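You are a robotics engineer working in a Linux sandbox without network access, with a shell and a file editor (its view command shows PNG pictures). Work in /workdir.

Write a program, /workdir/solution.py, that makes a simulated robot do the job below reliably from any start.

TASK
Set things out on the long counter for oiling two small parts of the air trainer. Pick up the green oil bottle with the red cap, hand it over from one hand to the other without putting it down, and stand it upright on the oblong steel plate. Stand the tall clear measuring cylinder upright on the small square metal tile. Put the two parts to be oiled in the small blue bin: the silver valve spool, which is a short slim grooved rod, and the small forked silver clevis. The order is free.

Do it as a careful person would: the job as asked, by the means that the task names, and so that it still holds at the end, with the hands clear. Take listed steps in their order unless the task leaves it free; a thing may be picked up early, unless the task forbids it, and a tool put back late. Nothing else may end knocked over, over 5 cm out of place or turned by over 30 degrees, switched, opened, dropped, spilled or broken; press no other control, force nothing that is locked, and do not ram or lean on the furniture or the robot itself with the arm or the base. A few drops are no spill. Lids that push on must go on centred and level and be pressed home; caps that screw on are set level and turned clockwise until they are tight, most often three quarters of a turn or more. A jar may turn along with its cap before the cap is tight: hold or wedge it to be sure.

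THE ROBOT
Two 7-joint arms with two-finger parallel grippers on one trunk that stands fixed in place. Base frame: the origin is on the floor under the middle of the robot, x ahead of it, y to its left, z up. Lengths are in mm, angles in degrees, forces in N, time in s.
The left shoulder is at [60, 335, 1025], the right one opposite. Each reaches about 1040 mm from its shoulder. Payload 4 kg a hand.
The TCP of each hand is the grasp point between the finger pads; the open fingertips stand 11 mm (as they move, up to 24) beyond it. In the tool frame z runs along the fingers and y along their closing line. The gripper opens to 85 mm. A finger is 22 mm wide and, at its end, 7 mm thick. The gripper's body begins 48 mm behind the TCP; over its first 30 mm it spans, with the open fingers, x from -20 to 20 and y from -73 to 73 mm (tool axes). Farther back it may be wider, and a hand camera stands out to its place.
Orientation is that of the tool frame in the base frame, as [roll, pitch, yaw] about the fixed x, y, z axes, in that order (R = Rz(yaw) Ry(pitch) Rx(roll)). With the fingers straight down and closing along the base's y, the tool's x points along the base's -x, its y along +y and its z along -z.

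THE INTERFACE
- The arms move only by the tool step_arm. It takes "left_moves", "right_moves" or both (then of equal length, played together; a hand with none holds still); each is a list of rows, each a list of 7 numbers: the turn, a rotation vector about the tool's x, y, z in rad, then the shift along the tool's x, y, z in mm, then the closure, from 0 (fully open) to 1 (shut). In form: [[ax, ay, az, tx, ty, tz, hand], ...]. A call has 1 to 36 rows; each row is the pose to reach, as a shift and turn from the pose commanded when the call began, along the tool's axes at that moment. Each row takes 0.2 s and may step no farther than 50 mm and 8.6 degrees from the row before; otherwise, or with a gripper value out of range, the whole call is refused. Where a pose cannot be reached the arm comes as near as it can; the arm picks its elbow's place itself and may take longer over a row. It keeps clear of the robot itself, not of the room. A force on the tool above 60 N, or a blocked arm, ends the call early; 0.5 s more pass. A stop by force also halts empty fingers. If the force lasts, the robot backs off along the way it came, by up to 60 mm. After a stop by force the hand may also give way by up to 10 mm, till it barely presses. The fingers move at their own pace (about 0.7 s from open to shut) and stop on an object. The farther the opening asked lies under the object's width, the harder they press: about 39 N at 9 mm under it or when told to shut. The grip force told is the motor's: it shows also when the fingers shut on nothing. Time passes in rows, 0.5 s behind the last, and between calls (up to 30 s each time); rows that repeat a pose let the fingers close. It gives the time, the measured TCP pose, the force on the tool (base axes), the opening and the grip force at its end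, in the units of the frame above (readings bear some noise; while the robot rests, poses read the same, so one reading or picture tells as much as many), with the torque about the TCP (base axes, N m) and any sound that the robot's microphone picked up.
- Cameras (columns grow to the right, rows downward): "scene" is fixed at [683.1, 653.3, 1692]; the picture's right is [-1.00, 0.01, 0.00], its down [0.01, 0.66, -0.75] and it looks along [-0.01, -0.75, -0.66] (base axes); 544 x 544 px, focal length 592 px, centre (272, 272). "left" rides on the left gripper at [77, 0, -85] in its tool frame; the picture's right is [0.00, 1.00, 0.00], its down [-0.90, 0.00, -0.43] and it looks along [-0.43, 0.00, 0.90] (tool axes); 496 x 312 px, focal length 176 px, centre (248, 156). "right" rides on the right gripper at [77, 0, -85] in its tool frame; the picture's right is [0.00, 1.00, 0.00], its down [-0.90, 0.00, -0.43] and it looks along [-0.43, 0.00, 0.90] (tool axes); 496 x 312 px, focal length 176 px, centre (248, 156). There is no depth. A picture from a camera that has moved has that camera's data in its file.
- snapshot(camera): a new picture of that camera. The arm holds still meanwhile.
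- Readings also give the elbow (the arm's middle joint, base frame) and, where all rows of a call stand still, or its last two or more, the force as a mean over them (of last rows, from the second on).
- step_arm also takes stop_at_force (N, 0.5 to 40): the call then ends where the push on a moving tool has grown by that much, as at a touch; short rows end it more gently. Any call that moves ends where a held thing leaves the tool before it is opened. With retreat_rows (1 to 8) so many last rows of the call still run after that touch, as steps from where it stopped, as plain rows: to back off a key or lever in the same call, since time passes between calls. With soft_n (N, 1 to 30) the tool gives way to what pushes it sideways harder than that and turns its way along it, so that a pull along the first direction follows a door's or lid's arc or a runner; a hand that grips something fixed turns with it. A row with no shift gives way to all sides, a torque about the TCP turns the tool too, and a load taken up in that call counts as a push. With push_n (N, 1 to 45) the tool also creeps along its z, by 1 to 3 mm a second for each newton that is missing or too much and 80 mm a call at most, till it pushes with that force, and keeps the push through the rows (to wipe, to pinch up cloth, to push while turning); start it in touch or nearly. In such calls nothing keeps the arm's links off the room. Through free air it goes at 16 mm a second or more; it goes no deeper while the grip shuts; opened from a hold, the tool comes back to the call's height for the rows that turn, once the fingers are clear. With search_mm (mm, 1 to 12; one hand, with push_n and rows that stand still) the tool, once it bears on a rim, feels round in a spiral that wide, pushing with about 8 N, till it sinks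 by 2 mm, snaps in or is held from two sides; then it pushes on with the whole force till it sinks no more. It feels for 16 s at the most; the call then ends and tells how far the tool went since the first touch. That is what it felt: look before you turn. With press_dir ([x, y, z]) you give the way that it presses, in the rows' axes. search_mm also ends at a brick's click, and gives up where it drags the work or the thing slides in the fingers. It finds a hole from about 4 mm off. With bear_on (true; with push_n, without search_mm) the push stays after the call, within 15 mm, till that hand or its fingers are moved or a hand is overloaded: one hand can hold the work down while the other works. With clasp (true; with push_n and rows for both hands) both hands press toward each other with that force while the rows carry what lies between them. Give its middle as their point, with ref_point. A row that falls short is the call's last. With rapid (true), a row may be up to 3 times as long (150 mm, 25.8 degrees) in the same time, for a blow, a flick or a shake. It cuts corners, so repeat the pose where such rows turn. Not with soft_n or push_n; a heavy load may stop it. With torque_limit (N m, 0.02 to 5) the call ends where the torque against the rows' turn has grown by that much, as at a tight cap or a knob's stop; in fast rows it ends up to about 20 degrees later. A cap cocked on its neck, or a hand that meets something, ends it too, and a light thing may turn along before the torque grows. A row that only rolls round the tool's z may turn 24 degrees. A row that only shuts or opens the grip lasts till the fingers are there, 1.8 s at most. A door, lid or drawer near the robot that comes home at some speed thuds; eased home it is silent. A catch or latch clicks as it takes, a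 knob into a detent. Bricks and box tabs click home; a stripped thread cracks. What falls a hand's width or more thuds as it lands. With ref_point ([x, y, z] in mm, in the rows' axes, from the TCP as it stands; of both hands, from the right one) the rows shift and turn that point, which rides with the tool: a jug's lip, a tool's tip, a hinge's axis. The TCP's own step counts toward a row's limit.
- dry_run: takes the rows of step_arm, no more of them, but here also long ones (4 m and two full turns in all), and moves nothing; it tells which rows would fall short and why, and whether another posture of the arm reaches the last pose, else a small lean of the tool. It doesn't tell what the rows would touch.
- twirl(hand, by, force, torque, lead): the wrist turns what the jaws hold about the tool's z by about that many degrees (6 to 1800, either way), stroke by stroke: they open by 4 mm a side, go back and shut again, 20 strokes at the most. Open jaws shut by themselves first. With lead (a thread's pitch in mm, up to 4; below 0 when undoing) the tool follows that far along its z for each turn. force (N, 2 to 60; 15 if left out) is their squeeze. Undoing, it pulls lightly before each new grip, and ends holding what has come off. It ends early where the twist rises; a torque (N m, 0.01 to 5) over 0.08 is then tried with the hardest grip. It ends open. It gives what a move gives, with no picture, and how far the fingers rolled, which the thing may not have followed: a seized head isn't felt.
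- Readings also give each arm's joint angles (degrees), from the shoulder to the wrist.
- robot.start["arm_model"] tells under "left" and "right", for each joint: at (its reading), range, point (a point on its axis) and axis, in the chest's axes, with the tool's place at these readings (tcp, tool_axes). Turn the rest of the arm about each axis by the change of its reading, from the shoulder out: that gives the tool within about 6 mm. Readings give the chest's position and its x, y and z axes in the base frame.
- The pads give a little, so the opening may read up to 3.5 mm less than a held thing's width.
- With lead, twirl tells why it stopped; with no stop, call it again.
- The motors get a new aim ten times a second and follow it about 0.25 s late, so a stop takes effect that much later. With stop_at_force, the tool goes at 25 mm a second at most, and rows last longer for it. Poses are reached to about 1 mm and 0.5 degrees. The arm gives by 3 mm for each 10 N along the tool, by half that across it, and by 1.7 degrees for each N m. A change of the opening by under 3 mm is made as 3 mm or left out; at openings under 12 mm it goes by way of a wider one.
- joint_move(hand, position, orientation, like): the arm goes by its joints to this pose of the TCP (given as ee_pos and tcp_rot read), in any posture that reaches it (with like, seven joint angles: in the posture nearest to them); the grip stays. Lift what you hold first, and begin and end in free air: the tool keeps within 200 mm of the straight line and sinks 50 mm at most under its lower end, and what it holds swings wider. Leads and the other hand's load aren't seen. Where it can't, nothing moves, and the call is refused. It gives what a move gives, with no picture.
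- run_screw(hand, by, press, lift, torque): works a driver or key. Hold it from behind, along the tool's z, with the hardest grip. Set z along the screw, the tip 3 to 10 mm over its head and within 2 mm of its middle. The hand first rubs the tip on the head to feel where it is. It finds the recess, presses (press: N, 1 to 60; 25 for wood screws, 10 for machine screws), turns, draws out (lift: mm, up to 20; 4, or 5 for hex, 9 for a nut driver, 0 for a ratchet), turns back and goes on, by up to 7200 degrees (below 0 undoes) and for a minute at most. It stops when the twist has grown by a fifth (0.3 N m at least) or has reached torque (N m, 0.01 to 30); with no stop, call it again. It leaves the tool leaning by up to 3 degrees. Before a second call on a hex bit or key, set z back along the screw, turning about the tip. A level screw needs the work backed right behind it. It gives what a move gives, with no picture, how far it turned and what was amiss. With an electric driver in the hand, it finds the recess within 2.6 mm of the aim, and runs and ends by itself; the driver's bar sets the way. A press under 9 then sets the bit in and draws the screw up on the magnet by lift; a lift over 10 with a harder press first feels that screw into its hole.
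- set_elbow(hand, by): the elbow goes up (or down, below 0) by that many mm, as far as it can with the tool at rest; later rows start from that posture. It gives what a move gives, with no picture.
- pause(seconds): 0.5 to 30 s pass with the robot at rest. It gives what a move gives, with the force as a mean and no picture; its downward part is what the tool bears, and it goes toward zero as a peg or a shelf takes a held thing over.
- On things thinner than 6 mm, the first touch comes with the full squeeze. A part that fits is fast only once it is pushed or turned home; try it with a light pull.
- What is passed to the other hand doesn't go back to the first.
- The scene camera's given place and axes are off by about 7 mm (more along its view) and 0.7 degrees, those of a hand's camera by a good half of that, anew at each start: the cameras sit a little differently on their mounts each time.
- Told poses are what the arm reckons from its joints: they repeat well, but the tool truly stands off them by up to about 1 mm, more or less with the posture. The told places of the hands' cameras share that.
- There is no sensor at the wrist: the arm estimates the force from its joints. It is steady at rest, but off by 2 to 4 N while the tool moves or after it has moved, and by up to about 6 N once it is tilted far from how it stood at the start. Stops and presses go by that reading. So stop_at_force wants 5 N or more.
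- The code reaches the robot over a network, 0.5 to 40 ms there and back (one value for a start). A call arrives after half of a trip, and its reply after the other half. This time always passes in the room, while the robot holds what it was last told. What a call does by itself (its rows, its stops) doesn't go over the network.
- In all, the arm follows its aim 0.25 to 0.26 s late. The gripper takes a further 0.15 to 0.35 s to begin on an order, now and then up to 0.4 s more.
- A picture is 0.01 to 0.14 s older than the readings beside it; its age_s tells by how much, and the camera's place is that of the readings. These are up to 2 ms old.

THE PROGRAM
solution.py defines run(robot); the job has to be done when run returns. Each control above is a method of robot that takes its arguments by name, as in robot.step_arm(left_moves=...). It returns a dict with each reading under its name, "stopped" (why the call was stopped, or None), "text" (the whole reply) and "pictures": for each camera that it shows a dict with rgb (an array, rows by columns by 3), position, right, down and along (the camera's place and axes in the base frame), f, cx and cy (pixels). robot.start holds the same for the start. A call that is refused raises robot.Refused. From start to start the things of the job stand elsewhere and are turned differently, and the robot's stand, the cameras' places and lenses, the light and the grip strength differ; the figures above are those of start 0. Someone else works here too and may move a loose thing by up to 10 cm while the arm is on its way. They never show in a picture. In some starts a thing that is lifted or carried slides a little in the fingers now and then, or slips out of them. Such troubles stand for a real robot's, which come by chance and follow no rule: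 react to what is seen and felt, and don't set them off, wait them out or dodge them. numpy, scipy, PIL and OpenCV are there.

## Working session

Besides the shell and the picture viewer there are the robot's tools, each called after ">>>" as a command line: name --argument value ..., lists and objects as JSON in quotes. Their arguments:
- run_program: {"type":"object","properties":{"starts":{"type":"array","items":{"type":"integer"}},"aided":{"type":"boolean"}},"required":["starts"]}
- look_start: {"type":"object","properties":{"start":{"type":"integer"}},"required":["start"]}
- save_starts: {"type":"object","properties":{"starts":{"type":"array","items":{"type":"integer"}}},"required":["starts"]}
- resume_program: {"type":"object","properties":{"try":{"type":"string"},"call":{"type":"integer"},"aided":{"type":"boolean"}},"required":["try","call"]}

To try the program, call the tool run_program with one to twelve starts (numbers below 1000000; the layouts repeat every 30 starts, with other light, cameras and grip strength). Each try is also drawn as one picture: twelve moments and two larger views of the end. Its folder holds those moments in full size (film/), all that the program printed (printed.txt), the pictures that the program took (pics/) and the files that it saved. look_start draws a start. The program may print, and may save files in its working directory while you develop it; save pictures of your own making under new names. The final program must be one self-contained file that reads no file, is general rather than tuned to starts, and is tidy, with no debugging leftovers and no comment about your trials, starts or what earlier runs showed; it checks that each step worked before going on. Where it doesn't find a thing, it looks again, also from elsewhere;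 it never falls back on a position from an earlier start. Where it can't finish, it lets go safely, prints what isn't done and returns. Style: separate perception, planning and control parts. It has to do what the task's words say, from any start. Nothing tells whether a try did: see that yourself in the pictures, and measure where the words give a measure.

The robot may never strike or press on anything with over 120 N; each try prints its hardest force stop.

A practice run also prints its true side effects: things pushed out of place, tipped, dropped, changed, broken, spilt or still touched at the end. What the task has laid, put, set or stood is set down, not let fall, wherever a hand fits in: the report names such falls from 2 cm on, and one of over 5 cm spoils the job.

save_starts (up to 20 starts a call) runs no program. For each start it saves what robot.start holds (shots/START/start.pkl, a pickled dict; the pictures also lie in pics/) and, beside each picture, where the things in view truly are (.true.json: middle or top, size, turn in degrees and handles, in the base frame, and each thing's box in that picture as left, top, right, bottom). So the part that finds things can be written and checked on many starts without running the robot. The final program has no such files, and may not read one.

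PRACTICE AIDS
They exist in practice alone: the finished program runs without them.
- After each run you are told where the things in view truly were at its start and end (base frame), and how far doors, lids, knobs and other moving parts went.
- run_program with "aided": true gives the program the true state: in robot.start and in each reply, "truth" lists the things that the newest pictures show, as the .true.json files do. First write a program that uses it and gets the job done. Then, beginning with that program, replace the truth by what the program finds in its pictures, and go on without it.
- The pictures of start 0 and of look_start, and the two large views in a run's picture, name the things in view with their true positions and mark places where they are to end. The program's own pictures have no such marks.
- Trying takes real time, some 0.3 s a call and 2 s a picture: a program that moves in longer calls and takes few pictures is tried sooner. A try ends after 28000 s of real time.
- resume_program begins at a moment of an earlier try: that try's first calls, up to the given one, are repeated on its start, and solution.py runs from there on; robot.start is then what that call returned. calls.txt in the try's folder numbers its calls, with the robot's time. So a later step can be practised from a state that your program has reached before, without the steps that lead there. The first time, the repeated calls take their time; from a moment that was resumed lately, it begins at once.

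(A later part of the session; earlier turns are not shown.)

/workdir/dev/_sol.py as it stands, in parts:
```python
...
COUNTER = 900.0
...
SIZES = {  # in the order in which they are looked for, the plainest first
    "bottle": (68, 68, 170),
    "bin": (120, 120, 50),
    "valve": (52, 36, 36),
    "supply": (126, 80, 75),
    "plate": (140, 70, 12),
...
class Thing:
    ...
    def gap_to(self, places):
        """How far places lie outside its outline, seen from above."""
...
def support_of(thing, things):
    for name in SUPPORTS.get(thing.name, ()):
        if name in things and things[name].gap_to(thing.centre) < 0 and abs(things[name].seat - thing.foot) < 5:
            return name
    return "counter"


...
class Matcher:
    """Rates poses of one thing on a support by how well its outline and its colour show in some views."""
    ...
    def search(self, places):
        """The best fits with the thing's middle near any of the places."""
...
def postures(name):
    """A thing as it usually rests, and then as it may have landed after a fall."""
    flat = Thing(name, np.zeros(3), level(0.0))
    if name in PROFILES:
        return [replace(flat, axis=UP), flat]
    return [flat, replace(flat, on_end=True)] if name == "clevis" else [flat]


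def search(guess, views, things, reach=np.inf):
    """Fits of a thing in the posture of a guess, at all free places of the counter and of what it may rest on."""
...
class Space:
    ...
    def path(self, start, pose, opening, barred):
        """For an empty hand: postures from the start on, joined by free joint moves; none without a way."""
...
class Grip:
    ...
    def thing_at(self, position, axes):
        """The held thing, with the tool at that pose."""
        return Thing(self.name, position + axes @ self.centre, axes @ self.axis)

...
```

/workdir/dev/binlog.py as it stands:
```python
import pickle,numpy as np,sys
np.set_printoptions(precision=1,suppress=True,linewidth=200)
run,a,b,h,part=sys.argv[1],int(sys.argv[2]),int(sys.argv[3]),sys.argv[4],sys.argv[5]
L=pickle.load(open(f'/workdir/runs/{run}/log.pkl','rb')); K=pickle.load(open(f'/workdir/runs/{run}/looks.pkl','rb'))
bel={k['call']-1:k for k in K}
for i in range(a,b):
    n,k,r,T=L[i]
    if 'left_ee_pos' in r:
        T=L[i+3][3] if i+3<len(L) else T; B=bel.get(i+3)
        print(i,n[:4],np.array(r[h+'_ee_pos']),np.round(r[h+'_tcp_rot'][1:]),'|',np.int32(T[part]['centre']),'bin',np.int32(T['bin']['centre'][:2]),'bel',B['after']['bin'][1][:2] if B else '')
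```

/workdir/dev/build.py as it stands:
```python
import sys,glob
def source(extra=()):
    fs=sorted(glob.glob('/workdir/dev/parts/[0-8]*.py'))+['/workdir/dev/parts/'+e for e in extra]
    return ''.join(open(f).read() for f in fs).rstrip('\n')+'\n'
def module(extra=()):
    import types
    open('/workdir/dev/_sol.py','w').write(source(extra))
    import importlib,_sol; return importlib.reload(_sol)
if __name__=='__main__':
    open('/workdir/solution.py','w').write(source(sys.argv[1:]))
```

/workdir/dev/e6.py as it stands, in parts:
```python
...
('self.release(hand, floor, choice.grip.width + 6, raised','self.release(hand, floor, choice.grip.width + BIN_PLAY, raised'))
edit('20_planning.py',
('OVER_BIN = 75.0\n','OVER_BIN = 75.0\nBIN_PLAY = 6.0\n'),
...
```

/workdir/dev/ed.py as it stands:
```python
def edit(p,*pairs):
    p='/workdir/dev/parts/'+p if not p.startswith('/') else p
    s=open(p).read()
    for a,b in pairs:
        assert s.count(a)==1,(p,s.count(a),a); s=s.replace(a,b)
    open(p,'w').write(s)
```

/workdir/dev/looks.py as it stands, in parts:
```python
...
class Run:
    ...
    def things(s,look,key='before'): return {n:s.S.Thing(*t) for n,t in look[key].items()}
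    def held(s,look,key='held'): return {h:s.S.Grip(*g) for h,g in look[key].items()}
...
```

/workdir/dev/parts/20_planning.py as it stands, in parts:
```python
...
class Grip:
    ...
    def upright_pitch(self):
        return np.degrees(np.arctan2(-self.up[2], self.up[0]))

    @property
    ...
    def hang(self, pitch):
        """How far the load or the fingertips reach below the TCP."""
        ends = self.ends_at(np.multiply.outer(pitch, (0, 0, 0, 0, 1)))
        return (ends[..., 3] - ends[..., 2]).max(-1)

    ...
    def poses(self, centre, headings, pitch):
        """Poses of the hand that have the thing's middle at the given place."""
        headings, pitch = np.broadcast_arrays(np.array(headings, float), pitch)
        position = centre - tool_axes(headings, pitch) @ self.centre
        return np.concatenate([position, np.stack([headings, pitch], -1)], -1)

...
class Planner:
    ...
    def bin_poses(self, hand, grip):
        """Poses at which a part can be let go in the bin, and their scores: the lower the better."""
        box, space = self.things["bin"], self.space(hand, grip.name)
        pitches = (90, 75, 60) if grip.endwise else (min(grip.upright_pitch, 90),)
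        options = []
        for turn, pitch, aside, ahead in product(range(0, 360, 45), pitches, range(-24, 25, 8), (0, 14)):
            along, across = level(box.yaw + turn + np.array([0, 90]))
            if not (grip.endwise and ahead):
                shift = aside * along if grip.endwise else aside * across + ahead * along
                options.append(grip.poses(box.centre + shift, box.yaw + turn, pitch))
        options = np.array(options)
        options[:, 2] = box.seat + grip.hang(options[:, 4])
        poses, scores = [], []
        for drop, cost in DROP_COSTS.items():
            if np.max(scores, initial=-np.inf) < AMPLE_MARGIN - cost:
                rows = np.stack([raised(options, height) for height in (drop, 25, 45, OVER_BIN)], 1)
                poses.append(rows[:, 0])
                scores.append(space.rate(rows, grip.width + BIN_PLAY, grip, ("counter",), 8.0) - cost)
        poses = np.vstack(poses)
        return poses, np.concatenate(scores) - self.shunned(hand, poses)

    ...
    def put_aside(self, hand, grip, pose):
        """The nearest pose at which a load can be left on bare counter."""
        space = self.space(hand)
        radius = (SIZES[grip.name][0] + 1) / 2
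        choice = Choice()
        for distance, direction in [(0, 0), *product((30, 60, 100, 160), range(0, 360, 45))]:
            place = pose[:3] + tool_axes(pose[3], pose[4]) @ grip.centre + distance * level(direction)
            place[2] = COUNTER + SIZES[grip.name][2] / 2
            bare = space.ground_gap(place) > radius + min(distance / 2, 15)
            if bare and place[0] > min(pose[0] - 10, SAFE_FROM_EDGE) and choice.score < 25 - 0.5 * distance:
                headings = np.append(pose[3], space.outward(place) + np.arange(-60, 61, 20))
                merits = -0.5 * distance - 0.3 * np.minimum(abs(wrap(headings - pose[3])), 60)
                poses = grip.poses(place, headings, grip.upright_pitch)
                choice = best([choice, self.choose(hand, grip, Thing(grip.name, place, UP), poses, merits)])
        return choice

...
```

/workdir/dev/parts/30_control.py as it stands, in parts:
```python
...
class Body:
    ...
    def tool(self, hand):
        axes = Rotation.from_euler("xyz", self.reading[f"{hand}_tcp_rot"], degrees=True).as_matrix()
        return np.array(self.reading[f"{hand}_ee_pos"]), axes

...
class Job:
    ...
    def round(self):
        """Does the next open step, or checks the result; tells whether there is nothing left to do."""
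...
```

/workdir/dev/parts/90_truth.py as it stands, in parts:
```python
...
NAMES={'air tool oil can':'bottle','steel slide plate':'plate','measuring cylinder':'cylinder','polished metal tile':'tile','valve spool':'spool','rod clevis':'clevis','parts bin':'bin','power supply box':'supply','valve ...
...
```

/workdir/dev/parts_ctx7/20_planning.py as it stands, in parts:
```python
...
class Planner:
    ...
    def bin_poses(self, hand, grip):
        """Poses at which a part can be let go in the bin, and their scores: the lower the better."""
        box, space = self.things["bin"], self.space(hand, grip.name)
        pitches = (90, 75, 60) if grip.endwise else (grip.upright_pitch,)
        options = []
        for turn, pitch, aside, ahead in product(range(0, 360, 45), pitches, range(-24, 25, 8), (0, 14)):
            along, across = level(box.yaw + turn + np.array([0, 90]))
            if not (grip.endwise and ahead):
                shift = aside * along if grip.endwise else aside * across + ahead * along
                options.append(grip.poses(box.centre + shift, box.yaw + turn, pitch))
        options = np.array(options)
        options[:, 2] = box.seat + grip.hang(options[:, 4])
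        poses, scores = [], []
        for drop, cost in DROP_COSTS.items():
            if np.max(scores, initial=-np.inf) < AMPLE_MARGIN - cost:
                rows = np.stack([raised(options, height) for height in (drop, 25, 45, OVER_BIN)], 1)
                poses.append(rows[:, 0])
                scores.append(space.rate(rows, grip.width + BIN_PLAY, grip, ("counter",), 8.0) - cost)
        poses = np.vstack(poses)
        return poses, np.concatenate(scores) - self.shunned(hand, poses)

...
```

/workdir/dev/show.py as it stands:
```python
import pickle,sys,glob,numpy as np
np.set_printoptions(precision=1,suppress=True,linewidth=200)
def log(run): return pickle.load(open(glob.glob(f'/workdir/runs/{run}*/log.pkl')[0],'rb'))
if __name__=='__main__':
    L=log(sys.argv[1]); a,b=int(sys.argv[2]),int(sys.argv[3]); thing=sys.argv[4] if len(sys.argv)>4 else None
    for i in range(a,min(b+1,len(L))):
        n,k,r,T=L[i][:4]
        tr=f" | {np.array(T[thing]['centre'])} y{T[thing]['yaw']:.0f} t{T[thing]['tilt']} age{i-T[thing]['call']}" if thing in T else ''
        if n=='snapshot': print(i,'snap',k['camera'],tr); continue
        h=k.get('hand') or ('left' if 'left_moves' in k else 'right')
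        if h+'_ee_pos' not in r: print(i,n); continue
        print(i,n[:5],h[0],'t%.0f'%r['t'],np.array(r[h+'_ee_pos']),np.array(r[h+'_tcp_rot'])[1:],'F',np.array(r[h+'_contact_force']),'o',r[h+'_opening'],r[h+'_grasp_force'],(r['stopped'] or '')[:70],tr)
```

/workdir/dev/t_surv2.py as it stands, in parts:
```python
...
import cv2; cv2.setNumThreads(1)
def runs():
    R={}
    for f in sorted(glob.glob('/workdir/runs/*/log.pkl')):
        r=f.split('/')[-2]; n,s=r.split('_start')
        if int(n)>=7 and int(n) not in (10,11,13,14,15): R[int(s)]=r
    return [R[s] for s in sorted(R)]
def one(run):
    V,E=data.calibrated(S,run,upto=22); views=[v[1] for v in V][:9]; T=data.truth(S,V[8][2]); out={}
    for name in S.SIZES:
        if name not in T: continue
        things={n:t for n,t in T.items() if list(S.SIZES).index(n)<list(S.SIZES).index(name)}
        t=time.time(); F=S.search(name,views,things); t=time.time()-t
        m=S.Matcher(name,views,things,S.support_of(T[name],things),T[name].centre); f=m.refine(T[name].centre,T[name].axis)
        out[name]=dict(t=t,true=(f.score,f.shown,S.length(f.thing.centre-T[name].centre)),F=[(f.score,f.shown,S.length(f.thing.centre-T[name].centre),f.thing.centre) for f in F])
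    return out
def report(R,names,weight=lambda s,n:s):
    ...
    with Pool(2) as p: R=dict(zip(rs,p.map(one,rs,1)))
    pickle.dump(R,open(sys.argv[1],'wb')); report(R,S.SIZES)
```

View /workdir/runs/026_start100/film.png

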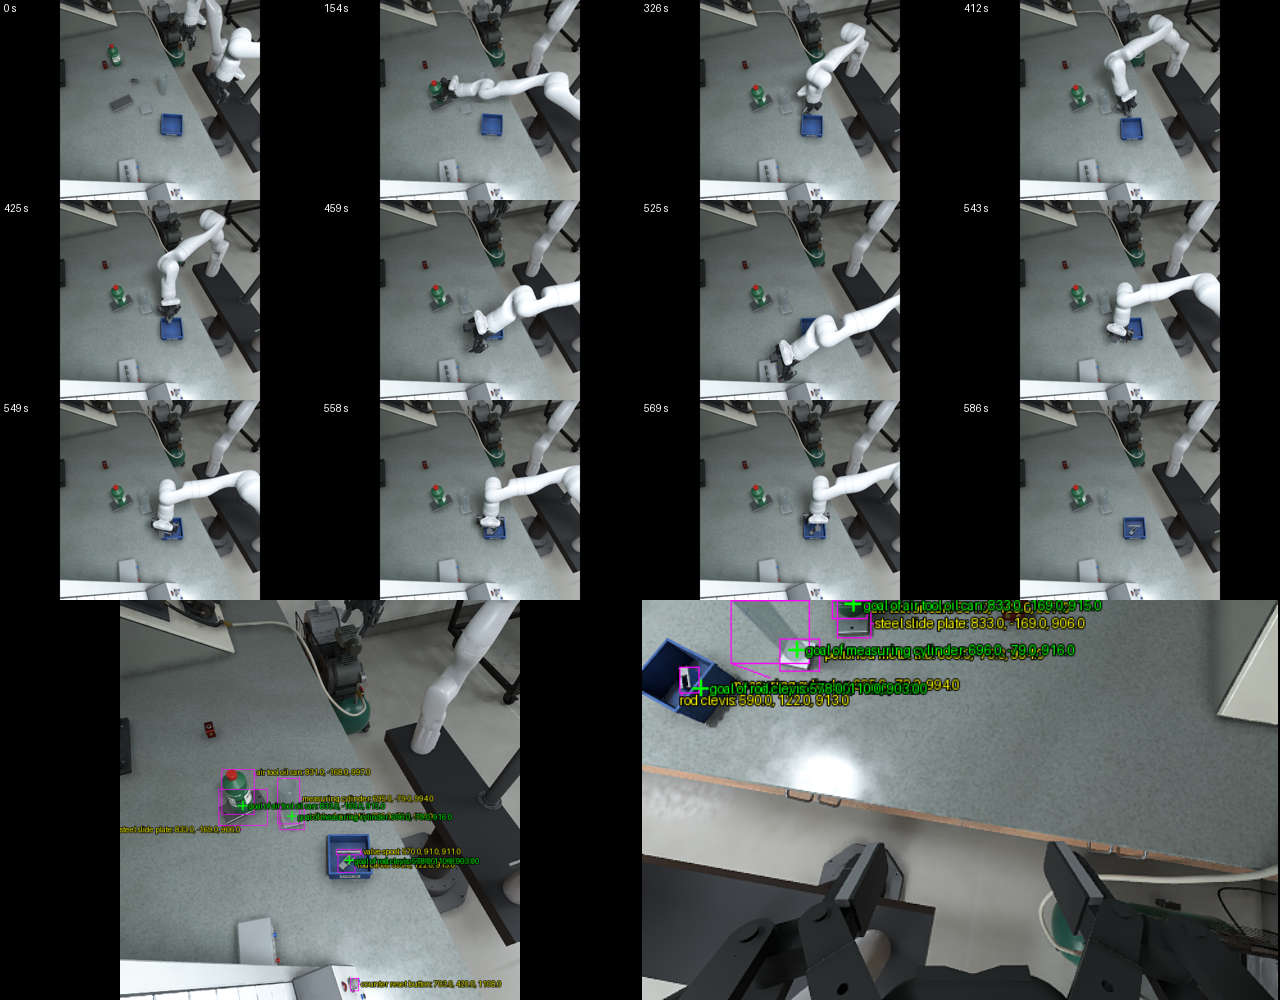

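```bash
cd /workdir/dev; export OMP_NUM_THREADS=1 OPENBLAS_NUM_THREADS=1; python3 binlog.py 026_start100 40 78 right clevis; echo;  python3 binlog.py 026_start100 120 192 right clevis; echo; python3 binlog.py 026_start100 262 335 left spool
```

```text
40 step [ 705.9 -313.6  934.7] [-40. -11.] | [ 714 -315  940] bin [584  86] bel 
41 step [ 706.1 -313.4  948.9] [-40. -11.] | [ 714 -315  940] bin [584  86] bel [583.9  85.4]
45 step [ 632.2 -229.7  988.7] [-30. -25.] | [ 638 -232  978] bin [584  86] bel [583.9  85.4]
49 step [589.9 -49.  988.1] [-12. -50.] | [592 -51 976] bin [584  86] bel [583.9  85.4]
53 step [580.4  -3.5 990.7] [ -8. -57.] | [582  -5 979] bin [584  86] bel [583.9  85.4]
57 step [578.1   7.6 988.6] [ -7. -58.] | [579   7 975] bin [584  86] bel [583.9  85.4]
61 step [574.6  19.6 989.4] [ -5. -60.] | [575  19 975] bin [586  93] bel [587.8  92.2]
74 step [575.2  20.  946.6] [ -5. -60.] | [583   7 910] bin [594 109] bel 
75 step [575.2  19.8 946.6] [ -5. -60.] | [583   7 910] bin [594 109] bel 
76 step [ 571.    26.2 1031.3] [ -5. -60.] | [583   7 910] bin [594 109] bel [595.6 106.4]

120 step [587.2   1.8 943. ] [-20. 122.] | [583   9 925] bin [594 109] bel [595.6 106.4]
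124 step [588.    6.4 980.1] [-20. 118.] | [585  13 962] bin [594 109] bel [595.6 106.4]
128 step [588.   11.  979.9] [-21. 114.] | [585  18 962] bin [594 109] bel [595.6 106.4]
132 step [588.2  17.  980. ] [-20. 110.] | [586  24 962] bin [594 109] bel [595.6 106.4]
136 step [589.   21.2 980.7] [-20. 106.] | [587  29 963] bin [594 109] bel [595.6 106.4]
140 step [589.8  24.9 979.2] [-20. 102.] | [588  33 962] bin [594 109] bel [595.6 106.4]
144 step [589.9  30.8 981.1] [-20.  98.] | [589  39 963] bin [594 109] bel [595.6 106.4]
148 step [590.1  35.7 979.4] [-20.  94.] | [590  43 962] bin [594 109] bel [595.6 106.4]
152 step [590.9  39.4 981.7] [-20.  90.] | [591  47 964] bin [594 109] bel [595.6 106.4]
156 step [591.9  44.3 979.9] [-20.  86.] | [592  52 962] bin [594 109] bel [595.6 106.4]
160 step [591.2  50.4 980.5] [-20.  83.] | [592  58 962] bin [594 109] bel [595.6 106.4]
164 step [592.   54.  979.6] [-20.  79.] | [593  62 962] bin [594 109] bel [595.6 106.4]
168 step [593.1  60.2 980.1] [-20.  75.] | [595  68 962] bin [594 109] bel [595.6 106.4]
172 step [592.4  63.9 980.6] [-20.  71.] | [595  71 962] bin [594 109] bel [595.6 106.4]
176 step [593.6  68.4 979.9] [-20.  67.] | [597  76 962] bin [594 109] bel [595.6 106.4]
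180 step [594.3  73.9 979.7] [-20.  63.] | [598  81 962] bin [594 109] bel [595.6 106.4]
184 step [597.5 116.8 980.7] [-20.  29.] | [605 120 963] bin [594 109] bel [595.6 106.4]
188 step [598.7 117.2 931.2] [-20.  28.] | [606 121 913] bin [594 109] bel 
189 step [598.5 117.1 930.4] [-20.  28.] | [606 121 913] bin [594 109] bel 
190 step [ 597.7  116.6 1006.1] [-20.  28.] | [606 121 913] bin [594 109] bel [595.6 106.4]

265 step [ 732.3  180.4 1011.3] [-20.  37.] | [734 182 995] bin [594 109] bel [595.6 106.4]
269 step [685.1 150.7 974. ] [-13.  49.] | [685 151 958] bin [594 109] bel [595.6 106.4]
273 step [675.4 144.4 974.7] [-12.  52.] | [676 144 959] bin [594 109] bel [595.6 106.4]
277 step [666.2 138.2 974.1] [-11.  54.] | [666 138 958] bin [594 109] bel [595.6 106.4]
281 step [656.5 132.8 973.9] [-9. 56.] | [656 132 958] bin [594 109] bel [595.6 106.4]
285 step [647.7 126.  974.2] [-8. 59.] | [647 125 958] bin [594 109] bel [595.6 106.4]
289 step [637.1 119.5 973.1] [-7. 61.] | [636 118 957] bin [590 109] bel [595.6 106.4]
293 step [628.5 113.6 973.2] [-5. 64.] | [628 112 957] bin [583 110] bel [583.8 107.9]
297 step [619.3 109.3 973.9] [-4. 65.] | [618 108 958] bin [578 110] bel [577.  112.8]
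301 step [610.4 106.8 973.7] [-4. 66.] | [610 105 958] bin [578 110] bel [577.  112.8]
305 step [604.3 105.4 973.5] [-3. 68.] | [603 103 958] bin [578 110] bel [577.  112.8]
309 step [594.9 103.2 972.8] [-2. 68.] | [594 100 957] bin [578 110] bel [577.  112.8]
313 step [596.1 102.4 973.6] [-2. 69.] | [595 100 958] bin [578 110] bel [577.  112.8]
317 step [595.  102.9 974. ] [-2. 69.] | [594 100 958] bin [578 110] bel [577.  112.8]
321 step [595. 103. 973.] [-2. 68.] | [594 100 958] bin [578 110] bel [577.  112.8]
325 step [571.6  95.3 973.7] [-0. 72.] | [570  92 959] bin [578 110] bel [577.  112.8]
329 step [572.4  96.6 929.1] [ 0. 72.] | [570  91 911] bin [578 110] bel 
330 step [571.9  95.6 929.2] [ 0. 72.] | [570  91 911] bin [578 110] bel 
331 step [ 570.9   97.1 1004.7] [ 0. 72.] | [570  91 911] bin [578 110] bel [577.  112.8]
```

```bash
cd /workdir/dev; export OMP_NUM_THREADS=1 OPENBLAS_NUM_THREADS=1; python3 show.py 026_start100 241 266 spool | grep -v "snap [lr]"; cat > rim.py <<'E'
"""for each carry of a part: true against believed height of its middle near the rim, and the bin's push"""
import build,looks,sys,glob,os,numpy as np
S=build.module()
def one(run):
    R=looks.Run(S,run); out={}; 
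    for lk in R.looks:
        call=lk['call']-1; T=R.L[call][3]
        for h,g in R.held(lk).items():
            if g.name in S.PARTS and call-T[g.name]['call']<3:
                pos,axes=R.tool(call,h); ld=g.thing_at(pos,axes); box=R.things(lk)['bin']; o=out.setdefault((g.name,round(g.centre[2],2),g.endwise),dict(dz=[],low=[],bin=[],first=None))
                dz=T[g.name]['centre'][2]-ld.centre[2]
                if o['first'] is None: o['first']=dz
                o['bin'].append(T['bin']['centre'][:2])
                if -25<box.gap_to(ld.centre)<25: o['dz'].append(dz); o['low'].append(T[g.name]['centre'][2]-S.SIZES[g.name][2]/2-950)
    return [(run,k[0],k[2],o['first'],np.mean(o['dz']),min(o['low']),np.mean(o['low']),np.linalg.norm(np.array(o['bin'][-1])-o['bin'][0])) for k,o in out.items() if o['dz']]
if __name__=='__main__':
    from multiprocessing import Pool
    runs=[os.path.basename(r) for a in sys.argv[1:] for r in sorted(glob.glob('/workdir/runs/'+a))]
    with Pool(2) as p: D=sum(p.map(one,runs,1),[])
    for n in S.PARTS:
        for e in(False,True):
            A=[d for d in D if d[1]==n and d[2]==e]
            if A: print(n,'endwise' if e else 'across',len(A),'first dz',np.percentile([d[3] for d in A],[0,10,50,90,100]).round(1),'rim dz',np.percentile([d[4] for d in A],[0,10,50,90,100]).round(1),'mean clear',np.percentile([d[6] for d in A],[0,10,50,90,100]).round(1))
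    for d in D:
        if d[7]>1.5: print(d[0],d[1],d[2],'first %.1f rim %.1f least %.0f push %.0f'%(d[3],d[4],d[5],d[7]))
E
python3 rim.py '02*'
```

```text
241 snap scene  | [881. 271. 983.] y-90 t0 age0
242 joint l t521 [ 561.7  119.5 1221.2] [-39.7 -17.6] F [-0.4  1.2 -0.6] o 85.2 0.1   | [881. 271. 983.] y-90 t0 age0
243 snap scene  | [881. 271. 983.] y-90 t0 age0
246 joint l t524 [ 746.6  200.6 1128.8] [-40.   -5.6] F [0.3 1.1 0.5] o 85.2 0.2   | [881. 271. 983.] y-90 t0 age0
247 snap scene  | [881. 271. 983.] y-90 t0 age0
250 joint l t526 [ 822.1  270.1 1061.5] [-39.7   0. ] F [-0.4  1.6  1.7] o 85.2 0.1   | [881. 271. 983.] y-90 t0 age0
251 snap scene  | [881. 271. 983.] y-90 t0 age0
254 step_ l t529 [ 851.8  271.1 1023.5] [-40.2   0.6] F [0.4 1.1 0.8] o 85.2 0.0   | [881. 271. 983.] y-90 t0 age0
255 snap scene  | [881. 271. 983.] y-90 t0 age0
258 step_ l t531 [873.4 272.  997.1] [-40.2   0.6] F [-0.4  1.2 -0.2] o 85.2 0.1   | [881. 271. 983.] y-90 t0 age0
259 step_ l t533 [873.4 272.1 997.1] [-40.2   0.6] F [-0.3  1.3 -0.3] o 75.1 0.1   | [881. 271. 983.] y-90 t0 age0
260 step_ l t534 [873.4 272.  997.3] [-40.2   0.6] F [-0.2  1.2  0.1] o 70.0 20.3   | [881. 272. 983.] y-90 t1 age0
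261 step_ l t535 [ 873.5  272.2 1010.9] [-40.2   0.6] F [-0.5  1.7 -0.8] o 70.0 20.7   | [881. 272. 996.] y-90 t1 age0
262 snap scene  | [881. 272. 997.] y-90 t1 age0
265 step_ l t540 [ 732.3  180.4 1011.3] [-20.1  36.6] F [-0.2  0.6 -0.4] o 70.0 20.9   | [734. 182. 995.] y-54 t21 age0
266 snap scene  | [734. 182. 995.] y-54 t21 age0
clevis across 46 first dz [-15.2  -3.7   0.    0.4   7.3] rim dz [-14.9  -3.8  -0.1   0.3   7.3] mean clear [-12.5  -4.5   2.    2.4  16.3]
clevis endwise 14 first dz [-0.5 -0.3  0.2  0.3  0.3] rim dz [-3.  -0.6 -0.   0.3  0.4] mean clear [0.4 2.5 2.9 3.8 4.4]
spool across 2 first dz [-0.2 -0.2 -0.1  0.1  0.1] rim dz [-0.1 -0.   0.   0.1  0.2] mean clear [1.7 1.8 2.  2.2 2.2]
spool endwise 54 first dz [-1.  -0.6 -0.2  0.5  4.8] rim dz [-3.4 -1.2 -0.2  0.5  4.7] mean clear [-1.8  0.8  1.8  2.5 11. ]
020_start47 spool True first -0.6 rim -2.4 least -1 push 8
021_start68 spool True first 0.1 rim -3.4 least -2 push 33
022_start79 clevis False first -14.7 rim -14.9 least -13 push 10
022_start79 clevis False first -10.8 rim -10.7 least -12 push 10
022_start79 clevis False first -6.6 rim -6.6 least -12 push 11
023_start93 spool True first -0.1 rim -1.7 least 0 push 2
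024_start79 clevis False first -15.2 rim -14.9 least -13 push 10
026_start100 clevis False first 0.3 rim -1.6 least 15 push 7
026_start100 spool True first 0.4 rim -1.8 least 0 push 16
```

```bash
cd /workdir/dev; export OMP_NUM_THREADS=1 OPENBLAS_NUM_THREADS=1; cat > /tmp/e.py <<'E'
from ed import edit
edit('20_planning.py',
('''        return np.degrees(np.arctan2(-self.up[2], self.up[0]))
''','''        """The pitch at which the thing is set down."""
        return min(np.degrees(np.arctan2(-self.up[2], self.up[0])), 90.0)
'''),
('else (min(grip.upright_pitch, 90),)','else (grip.upright_pitch,)'),
('''                poses = grip.poses(place, headings, grip.upright_pitch)
''','''                poses = grip.poses(place, headings, grip.upright_pitch)
                poses[:, 2] = COUNTER + grip.hang(poses[:, 4])
'''))
E
PYTHONPATH=.:$PYTHONPATH python3 /tmp/e.py
python3 - <<'E'
s=open('t_surv2.py').read()
s=s.replace("F=S.search(name,views,things); t=","F=[f for g in S.postures(name) for f in S.search(g,views,things)]; t=")
s=s.replace("S.Matcher(name,views,things,S.support_of(T[name],things),T[name].centre)","S.Matcher(T[name],views,things,S.support_of(T[name],things))")
s=s.replace("(10,11,13,14,15)","(10,11,13,14,15,24,26)")
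s=s.replace("if name not in T: continue","if name not in T or name not in NAMES: continue").replace("def runs():","NAMES=sys.argv[2:] or list(S.SIZES)\ndef runs():").replace("report(R,S.SIZES)","report(R,NAMES,lambda s,n:s*n/(n+300))")
open('t_surv2.py','w').write(s)
E
time timeout 570 python3 t_surv2.py /tmp/s2.pkl bottle clevis
```

```text
real	9m30.022s
user	0m0.536s
sys	0m0.071s
```

```bash
cd /workdir/dev; ps aux | grep -c "[t]_surv2"; pkill -f t_surv2.py; grep -n "upright_pitch" parts/20_planning.py; grep -n "poses\[:, 2\] = COUNTER" parts/20_planning.py; export OMP_NUM_THREADS=1 OPENBLAS_NUM_THREADS=1; time python3 - <<'E'
import sys; sys.argv=['x','/tmp/x.pkl','bottle','clevis']
import t_surv2 as t
r=t.runs(); print(len(r)); o=t.one(r[-1]); print({k:(round(v['t'],1),v['true']) for k,v in o.items()})
E
```

```text
0
437:    def upright_pitch(self):
634:        return self.choose(hand, grip, thing, grip.poses(thing.centre, headings, grip.upright_pitch), merits, other)
654:        pitches = (90, 75, 60) if grip.endwise else (grip.upright_pitch,)
710:                poses = grip.poses(place, headings, grip.upright_pitch)
796:            poses = side.grip.poses(places[:, None], headings + np.zeros((len(places), 1)), side.grip.upright_pitch)
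711:                poses[:, 2] = COUNTER + grip.hang(poses[:, 4])
80
{'bottle': (8.1, (np.float64(0.7459997303281062), np.float64(1278.2656555175781), np.float64(0.375))), 'clevis': (8.6, (np.float64(0.5804662813197164), np.float64(1142.8923416137695), np.float64(0.375)))}
real	0m20.445s
user	0m19.499s
sys	0m0.568s
```

```bash
cd /workdir/dev; export OMP_NUM_THREADS=1 OPENBLAS_NUM_THREADS=1; python3 t_surv2.py /tmp/s2.pkl bottle clevis
```

```text
Still running in the background as job /tmp/bash_jobs.1000/ce17e74c8df0 (pid 9286).
```

```bash
cat /tmp/bash_jobs.1000/ce17e74c8df0/stdout /tmp/bash_jobs.1000/ce17e74c8df0/stderr; cd /workdir/dev; python3 build.py 90_truth.py
```

```text
bottle    n=80 true min 0.46 med 0.62 shown min 651| false max 0.29 med 0.09 | 8.8s
clevis    n=80 true min 0.34 med 0.42 shown min 797| false max 0.30 med 0.13 | 8.1s
```

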